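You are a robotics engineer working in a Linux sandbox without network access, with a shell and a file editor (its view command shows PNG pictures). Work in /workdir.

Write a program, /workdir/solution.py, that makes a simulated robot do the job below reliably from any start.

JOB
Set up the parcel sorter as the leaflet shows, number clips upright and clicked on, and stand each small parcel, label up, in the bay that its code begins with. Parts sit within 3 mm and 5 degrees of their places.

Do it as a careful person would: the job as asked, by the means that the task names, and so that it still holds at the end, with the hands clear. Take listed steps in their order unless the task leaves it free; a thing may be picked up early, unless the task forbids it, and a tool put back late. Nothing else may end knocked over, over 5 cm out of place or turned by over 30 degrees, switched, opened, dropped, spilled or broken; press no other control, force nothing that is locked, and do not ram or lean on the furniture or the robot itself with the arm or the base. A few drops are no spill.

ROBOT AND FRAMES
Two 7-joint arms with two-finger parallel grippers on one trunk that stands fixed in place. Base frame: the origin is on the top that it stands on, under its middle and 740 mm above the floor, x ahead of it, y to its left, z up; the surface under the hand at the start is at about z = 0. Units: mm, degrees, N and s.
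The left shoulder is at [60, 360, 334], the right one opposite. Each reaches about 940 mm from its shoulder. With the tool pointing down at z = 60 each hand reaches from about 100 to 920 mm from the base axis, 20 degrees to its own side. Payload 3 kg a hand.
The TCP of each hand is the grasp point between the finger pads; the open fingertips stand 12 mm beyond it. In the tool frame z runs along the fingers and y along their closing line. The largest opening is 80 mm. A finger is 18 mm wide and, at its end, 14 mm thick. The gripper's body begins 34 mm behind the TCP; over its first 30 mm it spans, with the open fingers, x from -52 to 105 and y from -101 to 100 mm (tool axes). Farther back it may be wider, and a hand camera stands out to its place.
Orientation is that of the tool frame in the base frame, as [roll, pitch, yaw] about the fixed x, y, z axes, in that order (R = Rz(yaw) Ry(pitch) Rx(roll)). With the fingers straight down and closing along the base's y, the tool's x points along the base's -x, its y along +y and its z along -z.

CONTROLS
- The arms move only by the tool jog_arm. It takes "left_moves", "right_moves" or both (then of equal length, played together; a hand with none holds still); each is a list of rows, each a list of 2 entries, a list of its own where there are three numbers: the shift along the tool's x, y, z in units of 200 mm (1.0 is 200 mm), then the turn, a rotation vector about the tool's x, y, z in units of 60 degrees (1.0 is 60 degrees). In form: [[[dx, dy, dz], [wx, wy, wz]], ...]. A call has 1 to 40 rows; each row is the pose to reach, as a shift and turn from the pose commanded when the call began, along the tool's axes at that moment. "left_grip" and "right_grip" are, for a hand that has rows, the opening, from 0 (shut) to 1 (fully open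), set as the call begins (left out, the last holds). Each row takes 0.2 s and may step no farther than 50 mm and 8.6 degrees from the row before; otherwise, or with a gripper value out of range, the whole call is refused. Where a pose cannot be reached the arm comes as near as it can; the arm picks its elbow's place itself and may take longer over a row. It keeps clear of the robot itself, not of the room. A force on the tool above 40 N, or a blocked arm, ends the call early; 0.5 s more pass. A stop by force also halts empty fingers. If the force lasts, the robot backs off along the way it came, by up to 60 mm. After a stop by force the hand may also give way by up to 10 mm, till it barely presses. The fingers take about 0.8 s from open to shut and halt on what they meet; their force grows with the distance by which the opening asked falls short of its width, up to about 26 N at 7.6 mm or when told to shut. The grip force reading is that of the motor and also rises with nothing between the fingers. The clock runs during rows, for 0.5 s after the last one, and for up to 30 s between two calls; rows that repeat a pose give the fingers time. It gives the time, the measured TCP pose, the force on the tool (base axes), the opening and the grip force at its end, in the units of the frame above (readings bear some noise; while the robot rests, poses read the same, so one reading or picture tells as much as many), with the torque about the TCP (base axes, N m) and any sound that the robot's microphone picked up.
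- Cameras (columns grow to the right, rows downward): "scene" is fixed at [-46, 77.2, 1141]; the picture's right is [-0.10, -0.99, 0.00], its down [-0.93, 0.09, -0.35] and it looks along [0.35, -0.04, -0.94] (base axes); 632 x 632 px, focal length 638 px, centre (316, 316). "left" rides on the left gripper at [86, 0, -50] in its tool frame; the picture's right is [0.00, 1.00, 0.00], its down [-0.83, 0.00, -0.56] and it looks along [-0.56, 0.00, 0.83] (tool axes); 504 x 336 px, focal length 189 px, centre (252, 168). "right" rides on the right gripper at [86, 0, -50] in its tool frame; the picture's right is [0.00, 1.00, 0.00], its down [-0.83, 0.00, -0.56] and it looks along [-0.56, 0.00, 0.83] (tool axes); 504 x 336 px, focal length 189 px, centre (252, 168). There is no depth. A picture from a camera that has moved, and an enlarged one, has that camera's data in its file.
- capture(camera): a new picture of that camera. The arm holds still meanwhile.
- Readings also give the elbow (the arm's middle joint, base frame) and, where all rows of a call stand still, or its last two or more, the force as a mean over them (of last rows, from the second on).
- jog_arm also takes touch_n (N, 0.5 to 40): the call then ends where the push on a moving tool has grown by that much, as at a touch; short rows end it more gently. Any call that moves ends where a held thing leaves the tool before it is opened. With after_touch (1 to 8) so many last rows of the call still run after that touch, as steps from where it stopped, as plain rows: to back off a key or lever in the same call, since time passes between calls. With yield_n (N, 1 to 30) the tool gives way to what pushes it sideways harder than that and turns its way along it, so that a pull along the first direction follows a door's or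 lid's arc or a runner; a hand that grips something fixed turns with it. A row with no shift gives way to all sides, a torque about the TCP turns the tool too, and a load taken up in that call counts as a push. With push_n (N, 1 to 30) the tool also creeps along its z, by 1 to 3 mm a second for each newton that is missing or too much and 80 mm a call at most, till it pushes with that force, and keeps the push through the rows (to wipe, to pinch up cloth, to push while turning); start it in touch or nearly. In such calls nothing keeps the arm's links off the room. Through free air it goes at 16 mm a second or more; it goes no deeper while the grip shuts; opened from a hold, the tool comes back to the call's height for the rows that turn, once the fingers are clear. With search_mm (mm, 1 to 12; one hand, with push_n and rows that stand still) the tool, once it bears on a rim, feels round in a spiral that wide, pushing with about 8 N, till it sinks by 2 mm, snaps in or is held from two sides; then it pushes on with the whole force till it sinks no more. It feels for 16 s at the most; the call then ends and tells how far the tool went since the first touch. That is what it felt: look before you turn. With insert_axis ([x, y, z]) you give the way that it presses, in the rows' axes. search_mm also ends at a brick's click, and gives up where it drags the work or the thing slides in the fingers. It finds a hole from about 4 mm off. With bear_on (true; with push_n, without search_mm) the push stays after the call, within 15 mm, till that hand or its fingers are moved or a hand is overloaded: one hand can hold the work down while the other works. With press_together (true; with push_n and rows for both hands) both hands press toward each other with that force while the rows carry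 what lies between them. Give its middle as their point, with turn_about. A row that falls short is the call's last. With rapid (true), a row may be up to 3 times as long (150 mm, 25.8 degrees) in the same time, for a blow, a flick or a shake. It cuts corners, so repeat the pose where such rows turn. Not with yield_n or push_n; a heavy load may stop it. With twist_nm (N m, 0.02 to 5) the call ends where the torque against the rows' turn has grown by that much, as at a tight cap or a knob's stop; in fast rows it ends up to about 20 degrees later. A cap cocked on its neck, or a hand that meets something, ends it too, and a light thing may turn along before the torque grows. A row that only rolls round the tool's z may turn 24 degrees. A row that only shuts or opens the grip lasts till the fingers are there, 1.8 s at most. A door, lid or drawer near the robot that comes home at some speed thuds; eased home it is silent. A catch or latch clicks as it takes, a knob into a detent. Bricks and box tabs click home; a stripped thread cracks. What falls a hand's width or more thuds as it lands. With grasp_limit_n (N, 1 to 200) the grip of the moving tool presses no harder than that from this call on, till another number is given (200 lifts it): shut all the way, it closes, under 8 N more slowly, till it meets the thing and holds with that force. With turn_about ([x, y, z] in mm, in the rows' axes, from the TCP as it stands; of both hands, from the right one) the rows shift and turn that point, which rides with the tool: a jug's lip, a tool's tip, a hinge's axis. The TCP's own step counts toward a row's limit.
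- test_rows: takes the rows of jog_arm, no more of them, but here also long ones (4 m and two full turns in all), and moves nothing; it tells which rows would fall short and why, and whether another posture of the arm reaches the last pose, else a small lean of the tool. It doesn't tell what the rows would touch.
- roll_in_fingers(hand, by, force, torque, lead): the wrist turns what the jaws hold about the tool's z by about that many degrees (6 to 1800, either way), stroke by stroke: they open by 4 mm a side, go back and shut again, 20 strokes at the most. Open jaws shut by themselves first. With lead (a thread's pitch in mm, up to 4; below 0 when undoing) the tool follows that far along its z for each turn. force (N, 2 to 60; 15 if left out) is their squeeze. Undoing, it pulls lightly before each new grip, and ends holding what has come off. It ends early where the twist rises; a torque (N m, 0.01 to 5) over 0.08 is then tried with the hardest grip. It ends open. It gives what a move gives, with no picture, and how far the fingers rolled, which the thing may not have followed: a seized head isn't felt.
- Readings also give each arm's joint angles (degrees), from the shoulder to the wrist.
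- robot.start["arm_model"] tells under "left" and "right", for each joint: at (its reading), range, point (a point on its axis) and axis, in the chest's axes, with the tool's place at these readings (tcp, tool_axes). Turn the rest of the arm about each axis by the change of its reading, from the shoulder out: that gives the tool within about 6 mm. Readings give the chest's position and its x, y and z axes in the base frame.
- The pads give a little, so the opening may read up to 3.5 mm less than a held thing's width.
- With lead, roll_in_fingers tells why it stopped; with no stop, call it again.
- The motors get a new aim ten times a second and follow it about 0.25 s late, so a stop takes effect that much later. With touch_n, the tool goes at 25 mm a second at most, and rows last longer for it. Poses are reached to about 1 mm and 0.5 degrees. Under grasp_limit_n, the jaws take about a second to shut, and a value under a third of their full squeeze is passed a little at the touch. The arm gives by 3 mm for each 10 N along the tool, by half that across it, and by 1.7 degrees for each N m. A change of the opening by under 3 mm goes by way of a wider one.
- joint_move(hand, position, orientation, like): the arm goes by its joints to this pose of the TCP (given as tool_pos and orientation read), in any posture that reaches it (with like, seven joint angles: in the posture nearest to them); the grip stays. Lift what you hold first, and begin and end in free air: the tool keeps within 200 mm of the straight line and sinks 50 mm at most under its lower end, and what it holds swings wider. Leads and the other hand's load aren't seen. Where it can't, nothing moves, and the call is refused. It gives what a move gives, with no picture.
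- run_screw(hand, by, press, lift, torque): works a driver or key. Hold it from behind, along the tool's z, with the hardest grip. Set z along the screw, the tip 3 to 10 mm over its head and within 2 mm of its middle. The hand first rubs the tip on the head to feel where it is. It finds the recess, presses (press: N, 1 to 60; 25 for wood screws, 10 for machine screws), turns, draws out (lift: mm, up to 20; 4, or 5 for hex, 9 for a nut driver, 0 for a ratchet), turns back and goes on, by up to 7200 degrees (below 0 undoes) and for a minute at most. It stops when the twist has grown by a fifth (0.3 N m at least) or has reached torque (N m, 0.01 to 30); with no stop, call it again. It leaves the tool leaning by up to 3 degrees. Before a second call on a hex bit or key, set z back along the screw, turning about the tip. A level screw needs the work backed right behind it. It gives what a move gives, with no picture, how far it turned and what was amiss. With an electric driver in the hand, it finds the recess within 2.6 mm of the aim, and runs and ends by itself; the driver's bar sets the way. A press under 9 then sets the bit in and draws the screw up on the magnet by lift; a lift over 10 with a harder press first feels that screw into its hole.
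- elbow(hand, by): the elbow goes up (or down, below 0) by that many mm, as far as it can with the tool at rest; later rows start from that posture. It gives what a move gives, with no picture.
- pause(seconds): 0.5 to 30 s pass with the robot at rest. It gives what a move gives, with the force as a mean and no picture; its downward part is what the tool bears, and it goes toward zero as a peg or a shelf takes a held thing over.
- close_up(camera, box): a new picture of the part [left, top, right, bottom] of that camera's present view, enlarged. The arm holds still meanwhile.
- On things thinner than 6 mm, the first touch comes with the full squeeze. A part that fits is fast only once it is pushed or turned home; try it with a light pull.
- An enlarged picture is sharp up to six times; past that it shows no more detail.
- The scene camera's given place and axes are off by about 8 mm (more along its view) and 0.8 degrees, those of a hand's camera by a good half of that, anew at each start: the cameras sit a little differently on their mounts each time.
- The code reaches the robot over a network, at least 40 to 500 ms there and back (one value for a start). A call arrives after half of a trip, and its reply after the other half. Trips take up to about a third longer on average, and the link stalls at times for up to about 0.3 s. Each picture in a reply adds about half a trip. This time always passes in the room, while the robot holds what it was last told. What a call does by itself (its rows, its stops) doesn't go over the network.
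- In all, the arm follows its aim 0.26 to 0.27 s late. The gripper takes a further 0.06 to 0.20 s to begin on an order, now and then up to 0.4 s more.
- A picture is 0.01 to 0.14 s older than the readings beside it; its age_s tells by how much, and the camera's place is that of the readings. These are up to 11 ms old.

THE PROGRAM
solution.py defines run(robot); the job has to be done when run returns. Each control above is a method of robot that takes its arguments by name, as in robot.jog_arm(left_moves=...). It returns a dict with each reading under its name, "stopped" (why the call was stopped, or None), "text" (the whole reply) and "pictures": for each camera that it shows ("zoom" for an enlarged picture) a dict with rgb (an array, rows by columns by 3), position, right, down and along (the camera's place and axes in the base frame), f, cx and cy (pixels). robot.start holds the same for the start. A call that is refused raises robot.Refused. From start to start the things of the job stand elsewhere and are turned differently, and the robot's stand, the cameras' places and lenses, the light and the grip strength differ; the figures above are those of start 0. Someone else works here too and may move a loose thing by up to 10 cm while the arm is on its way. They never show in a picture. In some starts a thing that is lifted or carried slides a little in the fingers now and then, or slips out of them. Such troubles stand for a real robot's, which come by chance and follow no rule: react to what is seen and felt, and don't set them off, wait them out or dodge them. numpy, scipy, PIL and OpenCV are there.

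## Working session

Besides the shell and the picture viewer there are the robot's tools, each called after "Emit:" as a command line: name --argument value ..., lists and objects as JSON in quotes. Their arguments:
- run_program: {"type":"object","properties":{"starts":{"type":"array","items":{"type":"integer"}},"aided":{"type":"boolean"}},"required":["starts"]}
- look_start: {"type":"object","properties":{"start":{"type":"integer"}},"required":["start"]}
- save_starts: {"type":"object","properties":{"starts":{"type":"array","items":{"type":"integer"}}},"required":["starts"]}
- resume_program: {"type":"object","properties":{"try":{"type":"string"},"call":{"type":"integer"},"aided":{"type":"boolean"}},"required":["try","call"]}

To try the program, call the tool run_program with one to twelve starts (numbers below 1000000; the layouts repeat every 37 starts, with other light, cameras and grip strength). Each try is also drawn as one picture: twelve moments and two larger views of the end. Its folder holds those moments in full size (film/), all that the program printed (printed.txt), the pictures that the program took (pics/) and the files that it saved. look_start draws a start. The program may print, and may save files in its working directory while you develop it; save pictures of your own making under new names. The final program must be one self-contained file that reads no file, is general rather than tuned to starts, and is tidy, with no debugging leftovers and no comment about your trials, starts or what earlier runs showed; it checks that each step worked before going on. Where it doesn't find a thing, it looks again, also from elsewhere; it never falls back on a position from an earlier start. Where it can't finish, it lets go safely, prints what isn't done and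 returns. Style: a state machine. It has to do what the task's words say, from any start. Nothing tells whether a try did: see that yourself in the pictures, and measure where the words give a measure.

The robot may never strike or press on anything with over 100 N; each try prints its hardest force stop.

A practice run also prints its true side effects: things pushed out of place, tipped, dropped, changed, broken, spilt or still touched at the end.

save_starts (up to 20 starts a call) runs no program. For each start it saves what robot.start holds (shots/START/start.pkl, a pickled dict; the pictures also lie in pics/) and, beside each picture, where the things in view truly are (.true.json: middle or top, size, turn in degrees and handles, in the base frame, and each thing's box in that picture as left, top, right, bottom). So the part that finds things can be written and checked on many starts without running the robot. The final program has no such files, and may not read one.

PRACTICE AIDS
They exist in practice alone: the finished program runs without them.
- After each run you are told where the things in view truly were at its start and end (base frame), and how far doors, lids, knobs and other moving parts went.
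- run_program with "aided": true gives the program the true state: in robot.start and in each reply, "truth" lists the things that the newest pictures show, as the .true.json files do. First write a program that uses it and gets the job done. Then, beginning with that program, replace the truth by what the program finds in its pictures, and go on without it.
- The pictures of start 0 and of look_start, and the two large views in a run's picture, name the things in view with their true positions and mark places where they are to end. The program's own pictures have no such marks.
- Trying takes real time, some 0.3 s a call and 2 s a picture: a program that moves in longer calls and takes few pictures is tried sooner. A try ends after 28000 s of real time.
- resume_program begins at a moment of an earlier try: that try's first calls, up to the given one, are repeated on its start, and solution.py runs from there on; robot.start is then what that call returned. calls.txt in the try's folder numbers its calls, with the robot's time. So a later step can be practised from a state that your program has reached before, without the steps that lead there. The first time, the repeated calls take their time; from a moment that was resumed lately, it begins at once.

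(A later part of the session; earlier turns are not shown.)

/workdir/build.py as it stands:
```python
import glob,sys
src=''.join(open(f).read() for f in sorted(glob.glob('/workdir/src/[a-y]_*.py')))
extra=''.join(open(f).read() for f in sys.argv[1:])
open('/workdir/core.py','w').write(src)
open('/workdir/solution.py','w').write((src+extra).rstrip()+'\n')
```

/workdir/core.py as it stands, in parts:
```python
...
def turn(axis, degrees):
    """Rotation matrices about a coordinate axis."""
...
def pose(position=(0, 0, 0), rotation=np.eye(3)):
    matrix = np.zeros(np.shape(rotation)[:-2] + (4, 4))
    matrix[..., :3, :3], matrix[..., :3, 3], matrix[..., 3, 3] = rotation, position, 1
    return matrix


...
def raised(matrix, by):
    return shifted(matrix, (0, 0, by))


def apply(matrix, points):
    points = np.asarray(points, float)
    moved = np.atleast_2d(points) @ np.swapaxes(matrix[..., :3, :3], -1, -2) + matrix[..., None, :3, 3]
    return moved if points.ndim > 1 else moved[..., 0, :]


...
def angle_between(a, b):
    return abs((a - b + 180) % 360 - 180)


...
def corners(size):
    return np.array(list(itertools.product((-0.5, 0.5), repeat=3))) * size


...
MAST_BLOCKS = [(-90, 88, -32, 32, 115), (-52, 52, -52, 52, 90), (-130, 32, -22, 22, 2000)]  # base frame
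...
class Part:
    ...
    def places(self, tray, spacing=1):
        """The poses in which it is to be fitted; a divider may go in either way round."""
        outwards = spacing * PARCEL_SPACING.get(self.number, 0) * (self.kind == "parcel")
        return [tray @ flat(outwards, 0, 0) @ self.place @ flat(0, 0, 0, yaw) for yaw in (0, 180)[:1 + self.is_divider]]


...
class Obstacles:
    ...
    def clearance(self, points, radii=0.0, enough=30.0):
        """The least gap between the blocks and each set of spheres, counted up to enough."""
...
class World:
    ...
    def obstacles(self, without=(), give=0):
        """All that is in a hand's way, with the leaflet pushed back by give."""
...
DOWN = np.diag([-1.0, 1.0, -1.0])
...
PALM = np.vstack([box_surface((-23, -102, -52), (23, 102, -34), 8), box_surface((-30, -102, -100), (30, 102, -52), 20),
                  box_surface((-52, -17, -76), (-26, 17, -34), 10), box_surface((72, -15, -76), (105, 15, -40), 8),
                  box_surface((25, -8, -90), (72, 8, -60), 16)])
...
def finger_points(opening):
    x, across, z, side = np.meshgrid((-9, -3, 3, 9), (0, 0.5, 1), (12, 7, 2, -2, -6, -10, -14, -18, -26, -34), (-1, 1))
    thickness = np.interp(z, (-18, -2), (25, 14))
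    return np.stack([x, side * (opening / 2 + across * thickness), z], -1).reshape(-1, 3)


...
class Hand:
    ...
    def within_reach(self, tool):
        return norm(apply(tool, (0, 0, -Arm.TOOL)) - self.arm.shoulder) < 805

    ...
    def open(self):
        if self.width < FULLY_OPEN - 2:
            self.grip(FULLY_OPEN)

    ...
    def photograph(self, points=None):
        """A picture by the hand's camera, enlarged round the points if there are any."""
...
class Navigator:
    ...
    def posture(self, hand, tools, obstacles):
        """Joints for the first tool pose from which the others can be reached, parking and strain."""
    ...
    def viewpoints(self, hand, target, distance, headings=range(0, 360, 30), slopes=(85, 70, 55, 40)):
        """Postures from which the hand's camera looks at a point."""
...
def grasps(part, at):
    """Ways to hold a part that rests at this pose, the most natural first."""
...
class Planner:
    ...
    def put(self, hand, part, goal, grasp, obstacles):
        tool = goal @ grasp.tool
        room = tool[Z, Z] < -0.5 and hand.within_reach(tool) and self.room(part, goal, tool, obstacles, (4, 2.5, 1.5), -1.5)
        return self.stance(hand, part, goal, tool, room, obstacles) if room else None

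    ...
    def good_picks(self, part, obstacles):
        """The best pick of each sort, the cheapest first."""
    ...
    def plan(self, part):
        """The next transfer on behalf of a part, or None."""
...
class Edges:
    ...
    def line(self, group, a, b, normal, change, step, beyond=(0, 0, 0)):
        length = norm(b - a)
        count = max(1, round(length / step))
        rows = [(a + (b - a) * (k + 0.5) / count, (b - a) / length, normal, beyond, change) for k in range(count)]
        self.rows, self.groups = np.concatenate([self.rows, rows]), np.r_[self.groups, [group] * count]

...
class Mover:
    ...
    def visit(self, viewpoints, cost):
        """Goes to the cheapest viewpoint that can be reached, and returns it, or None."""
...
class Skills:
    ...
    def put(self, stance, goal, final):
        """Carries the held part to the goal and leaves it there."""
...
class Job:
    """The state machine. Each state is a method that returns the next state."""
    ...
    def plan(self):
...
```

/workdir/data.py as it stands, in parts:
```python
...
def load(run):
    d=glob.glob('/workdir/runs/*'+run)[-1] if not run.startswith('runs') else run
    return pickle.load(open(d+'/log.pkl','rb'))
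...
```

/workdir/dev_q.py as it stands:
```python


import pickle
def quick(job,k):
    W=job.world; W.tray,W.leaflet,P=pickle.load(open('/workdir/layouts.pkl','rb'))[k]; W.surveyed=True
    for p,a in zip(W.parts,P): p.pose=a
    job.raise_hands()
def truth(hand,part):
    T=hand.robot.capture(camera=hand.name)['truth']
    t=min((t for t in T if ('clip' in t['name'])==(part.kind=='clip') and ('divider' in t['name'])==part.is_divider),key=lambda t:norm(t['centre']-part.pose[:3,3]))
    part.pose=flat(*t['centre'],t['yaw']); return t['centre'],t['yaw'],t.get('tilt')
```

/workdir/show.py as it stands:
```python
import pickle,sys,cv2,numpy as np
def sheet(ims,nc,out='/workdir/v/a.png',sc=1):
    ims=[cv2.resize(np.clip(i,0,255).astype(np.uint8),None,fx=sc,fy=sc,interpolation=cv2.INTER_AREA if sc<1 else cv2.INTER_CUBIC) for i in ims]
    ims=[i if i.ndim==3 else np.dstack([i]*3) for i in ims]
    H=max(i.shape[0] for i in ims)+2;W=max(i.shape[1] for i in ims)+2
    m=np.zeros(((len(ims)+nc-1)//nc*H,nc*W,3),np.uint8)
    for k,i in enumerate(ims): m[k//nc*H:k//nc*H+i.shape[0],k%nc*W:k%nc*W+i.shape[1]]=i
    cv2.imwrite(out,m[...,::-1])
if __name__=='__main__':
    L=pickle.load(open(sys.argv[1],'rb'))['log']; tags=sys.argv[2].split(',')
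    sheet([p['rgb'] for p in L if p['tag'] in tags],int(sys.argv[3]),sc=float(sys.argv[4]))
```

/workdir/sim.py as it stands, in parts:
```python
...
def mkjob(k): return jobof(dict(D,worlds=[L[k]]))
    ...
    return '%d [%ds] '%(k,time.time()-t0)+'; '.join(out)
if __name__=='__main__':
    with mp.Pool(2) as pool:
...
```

```bash
cd /workdir && python build.py dev_log.py && cat > top.py <<'E'
from sim import *
from show import sheet
def top(W,hands,focus=None,c=(150,0),span=420,sc=.75,extra=None):
    n=int(2*span*sc); im=np.full((n,n,3),255,np.uint8)
    f=lambda p:np.round(np.c_[(c[1]+span-np.asarray(p)[:,1])*sc,(c[0]+span-np.asarray(p)[:,0])*sc]).astype(np.int32)
    for b in sorted(W.obstacles().blocks.tolist(),key=lambda b:b[4]):
        x,y,hx,hy,t,cs,sn=b[:7]; P=np.array([(x+a*hx*cs-d*hy*sn,y+a*hx*sn+d*hy*cs) for a,d in((1,1),(1,-1),(-1,-1),(-1,1))]); g=int(max(60,230-t*1.3))
        cv2.fillConvexPoly(im,f(P),(g,g,g))
    for h in hands: cv2.circle(im,tuple(f([h.arm.shoulder])[0].tolist()),int(70*sc),(0,120,255),2)
    for p in W.parts:
        if p.pose is not None and not p.is_divider:
            cv2.polylines(im,[cv2.convexHull(f(apply(p.pose,corners(p.size))))],True,(255,0,0) if p is focus else (0,0,0),2 if p is focus else 1)
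            cv2.putText(im,p.kind[0]+str(p.number),tuple(f([p.pose[:3,3]])[0].tolist()),0,.4,(0,130,0))
    if extra is not None:
        for q in f(extra): cv2.circle(im,tuple(q.tolist()),1,(200,0,200),-1)
    return im
CASES='4:C5 7:C2 7:P3 18:C1 28:C3 30:P1 30:P3 31:C5 34:C3 34:P5 35:C4 13:P4'.split()
def case(a):
    k,n=a.split(':'); job=mkjob(int(k)); part=job.world.parts[{'C':4,'P':10,'S':-1,'L':4}[n[0]]+int(n[1])]
    for p in job.world.parts:
        if p.step<part.step: p.pose=p.places(job.world.tray)[0]; p.done=True
    return job,part
if __name__=='__main__':
    ims=[]
    for a in sys.argv[1:] or CASES:
        job,part=case(a); ims.append(cv2.putText(top(job.world,job.hands,part,part.pose[:2,3],260,.7),a,(5,20),0,.7,(255,0,255),2))
    sheet(ims,4)
E
python top.py
```

```text
(no output)
```

View /workdir/v/a.png

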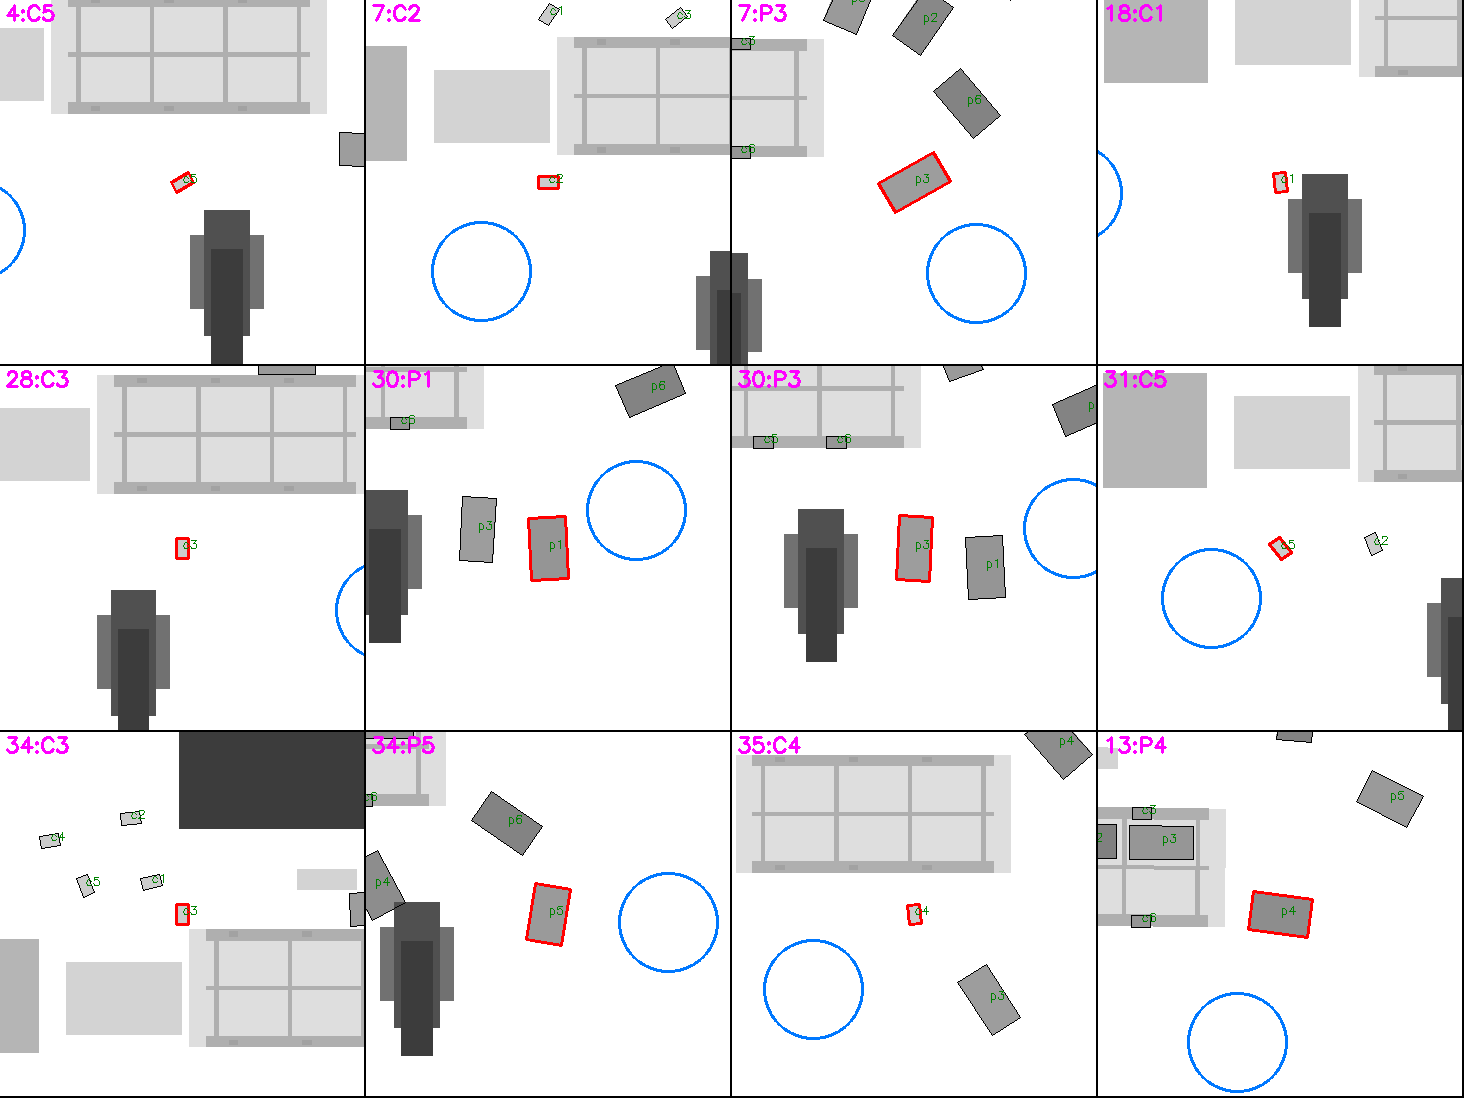

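```bash
cd /workdir && cat > t.py <<'E'
from top import *
def one(a):
    job,part=case(a); W=job.world; P=job.planner; O=W.obstacles([part]); t=time.time()
    picks=P.good_picks(part,O); goal=part.places(W.tray)[0]
    puts=[(round(s.cost+g.cost,1),h.name) for g in grasps(part,goal) if g.cost<3 for h in job.hands for s in [P.put(h,part,goal,g,O)] if s]
    T=P.plan(part)
    return '%s picks %s | puts %s | plan %s %.0fs'%(a,[(s.hand.name[0],round(s.cost,1),g.exact) for g,s in picks][:4],sorted(puts)[:2],T and (str(T.part),round(T.cost,1),T.grasp is None,T.goal[:2,3].round()),time.time()-t)
with mp.Pool(2) as pool:
    for r in pool.imap(one,CASES): print(r.replace('np.float64',''),flush=True)
E
python t.py
```

```text
4:C5 picks [('r', (7.4), False)] | puts [((0.3), 'right'), ((0.8), 'right')] | plan ('clip 5', (22.6), False, array([160., 200.])) 4s
7:C2 picks [('r', (8.9), False)] | puts [((0.3), 'left'), ((0.3), 'right')] | plan ('clip 2', (13.5), False, array([388.,  83.])) 41s
7:P3 picks [] | puts [((0.8), 'right'), ((0.9), 'left')] | plan ('parcel 3', (16.6), True, array([ 208., -301.])) 20s
18:C1 picks [] | puts [((0.3), 'right'), ((0.4), 'left')] | plan None 6s
28:C3 picks [('l', (0.9), True), ('l', (3.6), True), ('l', (3.6), True), ('r', (4.1), True)] | puts [] | plan None 31s
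30:P1 picks [] | puts [((0.5), 'right'), ((0.8), 'right')] | plan None 25s
30:P3 picks [] | puts [((0.8), 'left'), ((0.8), 'right')] | plan None 8s
31:C5 picks [] | puts [((0.3), 'left'), ((0.3), 'right')] | plan None 64s
34:C3 picks [('l', (1.4), True), ('l', (1.6), True), ('l', (3.2), True), ('l', (3.2), True)] | puts [] | plan None 9s
34:P5 picks [] | puts [((4.2), 'right'), ((4.2), 'right')] | plan None 31s
35:C4 picks [] | puts [] | plan None 14s
13:P4 picks [('r', (10.0), True), ('r', (11.4), True)] | puts [((3.0), 'left'), ((3.0), 'right')] | plan ('parcel 4', (16.2), True, array([ 209., -416.])) 15s
```

```bash
cd /workdir && cat > t.py <<'E'
from top import *
import core,collections
def one(a):
    job,part=case(a); W=job.world; P=job.planner; N=P.navigator; O=W.obstacles([part]); t=time.time()
    top_=part.pose[2,3]+part.size[2]/2; out=collections.defaultdict(list); why=collections.Counter()
    for tilt in (0,15,30,45,60,75):
      for az in range(0,360,30) if tilt else (0,):
        for spin in range(0,360,30):
            R=turn(Z,az)@turn(Y,-tilt)@DOWN@turn(Z,spin)   # fingers point towards az
            tool=pose((*part.pose[:2,3],top_-4),R); low=min(apply(tool,PALM)[:,2].min()-5,apply(tool,finger_points(5))[:,2].min()-2)
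            if low<-8: continue
            if low<0: tool=raised(tool,-low)
            if O.clearance(apply(tool,PALM))<2.5: why['palm']+=1; continue
            for h in job.hands:
                f=h.within_reach(tool) and N.posture(h,[raised(tool,48),tool],O)
                if f: out[h.name].append((round(float(f[2]),1),tilt,az,spin))
                else: why[h.name]+=1
    return '%s %s %.0fs\n'%(a,dict(why),time.time()-t)+'\n'.join('    %s %d %s'%(k,len(v),sorted(v)[:9]) for k,v in out.items())
with mp.Pool(2) as pool:
    for r in pool.imap(one,'7:C2 7:P3 18:C1 30:P1 30:P3 31:C5 34:P5 35:C4'.split()): print(r,flush=True)
E
python t.py
```

```text
7:C2 {'left': 147, 'right': 143, 'palm': 93} 1s
    right 4 [(3.7, 15, 150, 330), (3.7, 15, 180, 0), (4.6, 15, 60, 270), (4.9, 15, 210, 90)]
7:P3 {'left': 306, 'right': 329, 'palm': 136} 3s
    left 50 [(1.1, 45, 210, 30), (1.1, 45, 210, 210), (1.2, 30, 270, 30), (1.4, 30, 240, 30), (1.4, 60, 210, 210), (1.5, 30, 180, 0), (1.6, 30, 240, 0), (1.6, 30, 270, 60), (1.7, 30, 240, 60)]
    right 27 [(0.1, 60, 210, 210), (0.4, 60, 240, 150), (0.4, 60, 240, 180), (0.4, 60, 240, 210), (1.7, 60, 270, 150), (1.7, 60, 270, 180), (1.7, 60, 270, 210), (2.3, 45, 210, 30), (2.3, 45, 210, 120)]
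18:C1 {'palm': 239, 'left': 1, 'right': 1} 0s

30:P1 {'left': 409, 'right': 402, 'palm': 107} 4s
    right 7 [(5.6, 45, 300, 240), (5.9, 45, 300, 210), (7.3, 45, 300, 180), (7.9, 45, 300, 0), (8.8, 45, 330, 90), (9.7, 45, 330, 120), (9.7, 45, 330, 300)]
30:P3 {'palm': 373, 'left': 84, 'right': 114} 2s
    left 35 [(1.1, 45, 180, 240), (1.1, 45, 180, 300), (1.4, 45, 180, 120), (2.3, 45, 180, 60), (2.4, 45, 150, 210), (2.4, 45, 150, 240), (2.5, 45, 150, 270), (2.5, 45, 150, 300), (2.5, 60, 150, 210)]
    right 5 [(3.3, 45, 0, 120), (3.3, 45, 0, 240), (3.3, 45, 0, 270), (4.0, 45, 210, 120), (4.1, 45, 210, 90)]
31:C5 {'left': 235, 'right': 235, 'palm': 5} 2s

34:P5 {'left': 348, 'right': 349, 'palm': 127} 3s
    left 17 [(1.7, 30, 210, 330), (1.8, 30, 240, 0), (2.0, 45, 210, 330), (2.4, 45, 180, 300), (2.7, 15, 240, 0), (2.8, 15, 270, 0), (2.8, 15, 270, 30), (3.0, 15, 210, 330), (3.0, 30, 180, 300)]
    right 16 [(2.7, 45, 240, 0), (2.7, 45, 240, 90), (2.7, 45, 240, 180), (2.7, 45, 240, 240), (2.7, 45, 240, 270), (4.0, 45, 210, 60), (4.0, 45, 210, 150), (9.6, 45, 330, 60), (9.6, 45, 330, 90)]
35:C4 {'left': 69, 'right': 69, 'palm': 171} 1s
```

```bash
cd /workdir && cat > dev_x.py <<'E'


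def run(robot):
    job=Job(robot); quick(job,18); out=[]
    for target,d,heading,slope in (((0,0,50),300,180,40),((0,0,50),300,240,40),((0,0,50),260,120,40),((0,0,60),260,270,40),((60,360,60),380,230,40),((60,-360,60),380,130,40),((40,0,60),260,180,70)):
        V=[v for h in job.hands for v in job.mover.navigator.viewpoints(h,np.array(target),d,heading+np.array([0,15,-15,30,-30]),(slope,slope+15))]
        v=job.mover.visit(V,lambda v:v.strain+angle_between(v.heading,heading)/15+(v.slope-slope)/10)
        if v:
            p=v.hand.photograph(np.array(target)+corners((200,200,160))); out.append((p.rgb.astype(np.uint8),p.camera,p.focal,p.centre))
    pickle.dump(out,open('mast.pkl','wb'))
E
python build.py dev_q.py dev_x.py
```

```text
(no output)
```

Emit:
run_program --starts '[129]' --aided true

```text
start 129: the program ran to its end; ended at 62 s after 34 calls; force stops 0; side effects: none; picture: runs/023_start129/film.png
truly, at the start (base frame, mm): short divider middle [296.0, 102.0, 22.0], turned 0.0 degrees; short divider middle [296.0, 64.0, 22.0], turned 0.0 degrees; short divider middle [296.0, 26.0, 22.0], turned 0.0 degrees; short divider middle [296.0, -12.0, 22.0], turned 0.0 degrees; long divider middle [466.0, -245.0, 22.0], turned -90.0 degrees; small parcel middle [426.0, -753.0, 31.0], turned 88.0 degrees; small parcel middle [566.0, -643.0, 36.0], turned 16.0 degrees; small parcel middle [521.0, -537.0, 28.0], turned 169.0 degrees; small parcel middle [196.0, -471.0, 34.0], turned -34.0 degrees; small parcel middle [404.0, -529.0, 29.0], turned 157.0 degrees; small parcel middle [208.0, -598.0, 38.0], turned -102.0 degrees; number clip middle [77.0, 62.0, 10.0], turned -175.0 degrees; number clip middle [445.0, 115.0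, 10.0], turned 141.0 degrees; number clip middle [453.0, 182.0, 10.0], turned -69.0 degrees; number clip middle [428.0, -157.0, 10.0], turned 174.0 degrees; number clip middle [430.0, -196.0, 10.0], turned 28.0 degrees
truly, at the end (base frame, mm): short divider middle [296.0, 102.0, 22.0], turned 0.0 degrees; short divider middle [296.0, 64.0, 22.0], turned 0.0 degrees; short divider middle [296.0, 26.0, 22.0], turned 0.0 degrees; short divider middle [296.0, -12.0, 22.0], turned 0.0 degrees; long divider middle [466.0, -245.0, 22.0], turned -90.0 degrees; small parcel middle [566.0, -643.0, 36.0], turned 16.0 degrees; small parcel middle [521.0, -537.0, 28.0], turned 169.0 degrees; small parcel middle [196.0, -471.0, 34.0], turned -34.0 degrees; small parcel middle [404.0, -529.0, 29.0], turned 157.0 degrees; number clip middle [77.0, 62.0, 10.0], turned -175.0 degrees; number clip middle [445.0, 115.0, 10.0], turned 141.0 degrees; number clip middle [453.0, 182.0, 10.0], turned -69.0 degrees; number clip middle [428.0, -157.0, 10.0], turned 174.0 degrees; number clip middle [430.0, -196.0, 10.0], turned 28.0 degrees; number clip middle [418.0, 4.0, 10.0], turned -86.0 degrees
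```

```bash
cd /workdir && cat > t.py <<'E'
from data import *
from show import sheet
out=pickle.load(open('runs/023_start129/mast.pkl','rb')); ims=[]
def wire(im,C,f,c,b,col):
    x0,x1,y0,y1,t=b; t=min(t,300); P=np.array(list(itertools.product((x0,x1),(y0,y1),(0,t))),float); l=(P-C[:3,3])@C[:3,:3]; uv=l[:,:2]/l[:,2:]*f+c
    for i,j in itertools.combinations(range(8),2):
        if bin(i^j).count('1')==1 and l[i,2]>0 and l[j,2]>0: cv2.line(im,tuple(uv[i].round().astype(int).tolist()),tuple(uv[j].round().astype(int).tolist()),col,1)
for im,C,f,c in out:
    im=(255*(im/255.)**.6).astype(np.uint8); print(C[:3,3])
    for b,col in zip(MAST_BLOCKS,((255,0,0),(0,255,0),(255,0,255))): wire(im,C,f,c,b,col)
    ims.append(im)
sheet(ims,3)
E
python t.py
```

```text
[230.1  -0.8 242.8]
[163.6 162.4 242.8]
[172.2 -98.5 216.7]
[247.5 582.6 304. ]
[ 246.5 -584.3  304.9]
```

View /workdir/v/a.png

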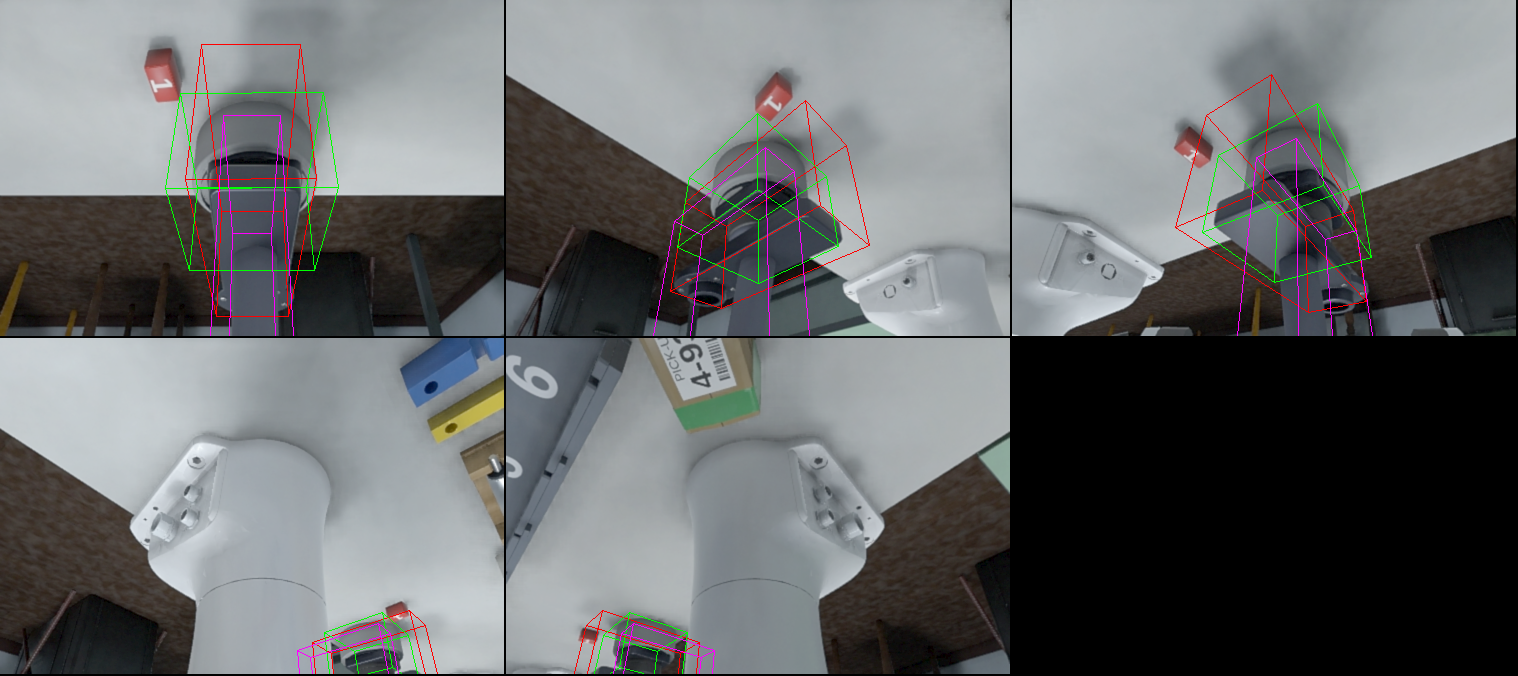

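```bash
cd /workdir && cat > t.py <<'E'
from data import *
from show import sheet
out=pickle.load(open('runs/023_start129/mast.pkl','rb')); ims=[]
def proj(P,C,f,c): l=(np.array(P,float)-C[:3,3])@C[:3,:3]; return l[:,:2]/l[:,2:]*f+c
im,C,f,c=out[0]
for u in (20,480):
    col=im[150:250,u].astype(float).sum(1); v=150+np.argmin(np.diff(col))+.5; r=C[:3,:3]@np.r_[(np.array([u,v])-c)/f,1]; print('edge',C[:3,3]-r*C[2,3]/r[2])
for im,C,f,c in out[:3]:
    im=cv2.resize((255*(im/255.)**.5).astype(np.uint8),None,fx=2,fy=2,interpolation=cv2.INTER_CUBIC)
    def poly(P,col): cv2.polylines(im,[(proj(P,C,f,c)*2+.5).round().astype(np.int32)],True,col,1)
    a=np.radians(np.arange(0,360,10))
    for r,z in((46,0),(46,40),(18,112),(18,160)): poly(np.c_[r*np.cos(a),r*np.sin(a),0*a+z],(0,255,0))
    for z in (92,112): poly([(76,30,z),(76,-30,z),(-90,-30,z),(-90,30,z)],(255,0,0))
    ims.append(im[100:,220:780])
sheet(ims,3)
E
python t.py
```

```text
edge [-61.97 226.52   0.  ]
edge [ -63.98 -223.96   -0.  ]
```

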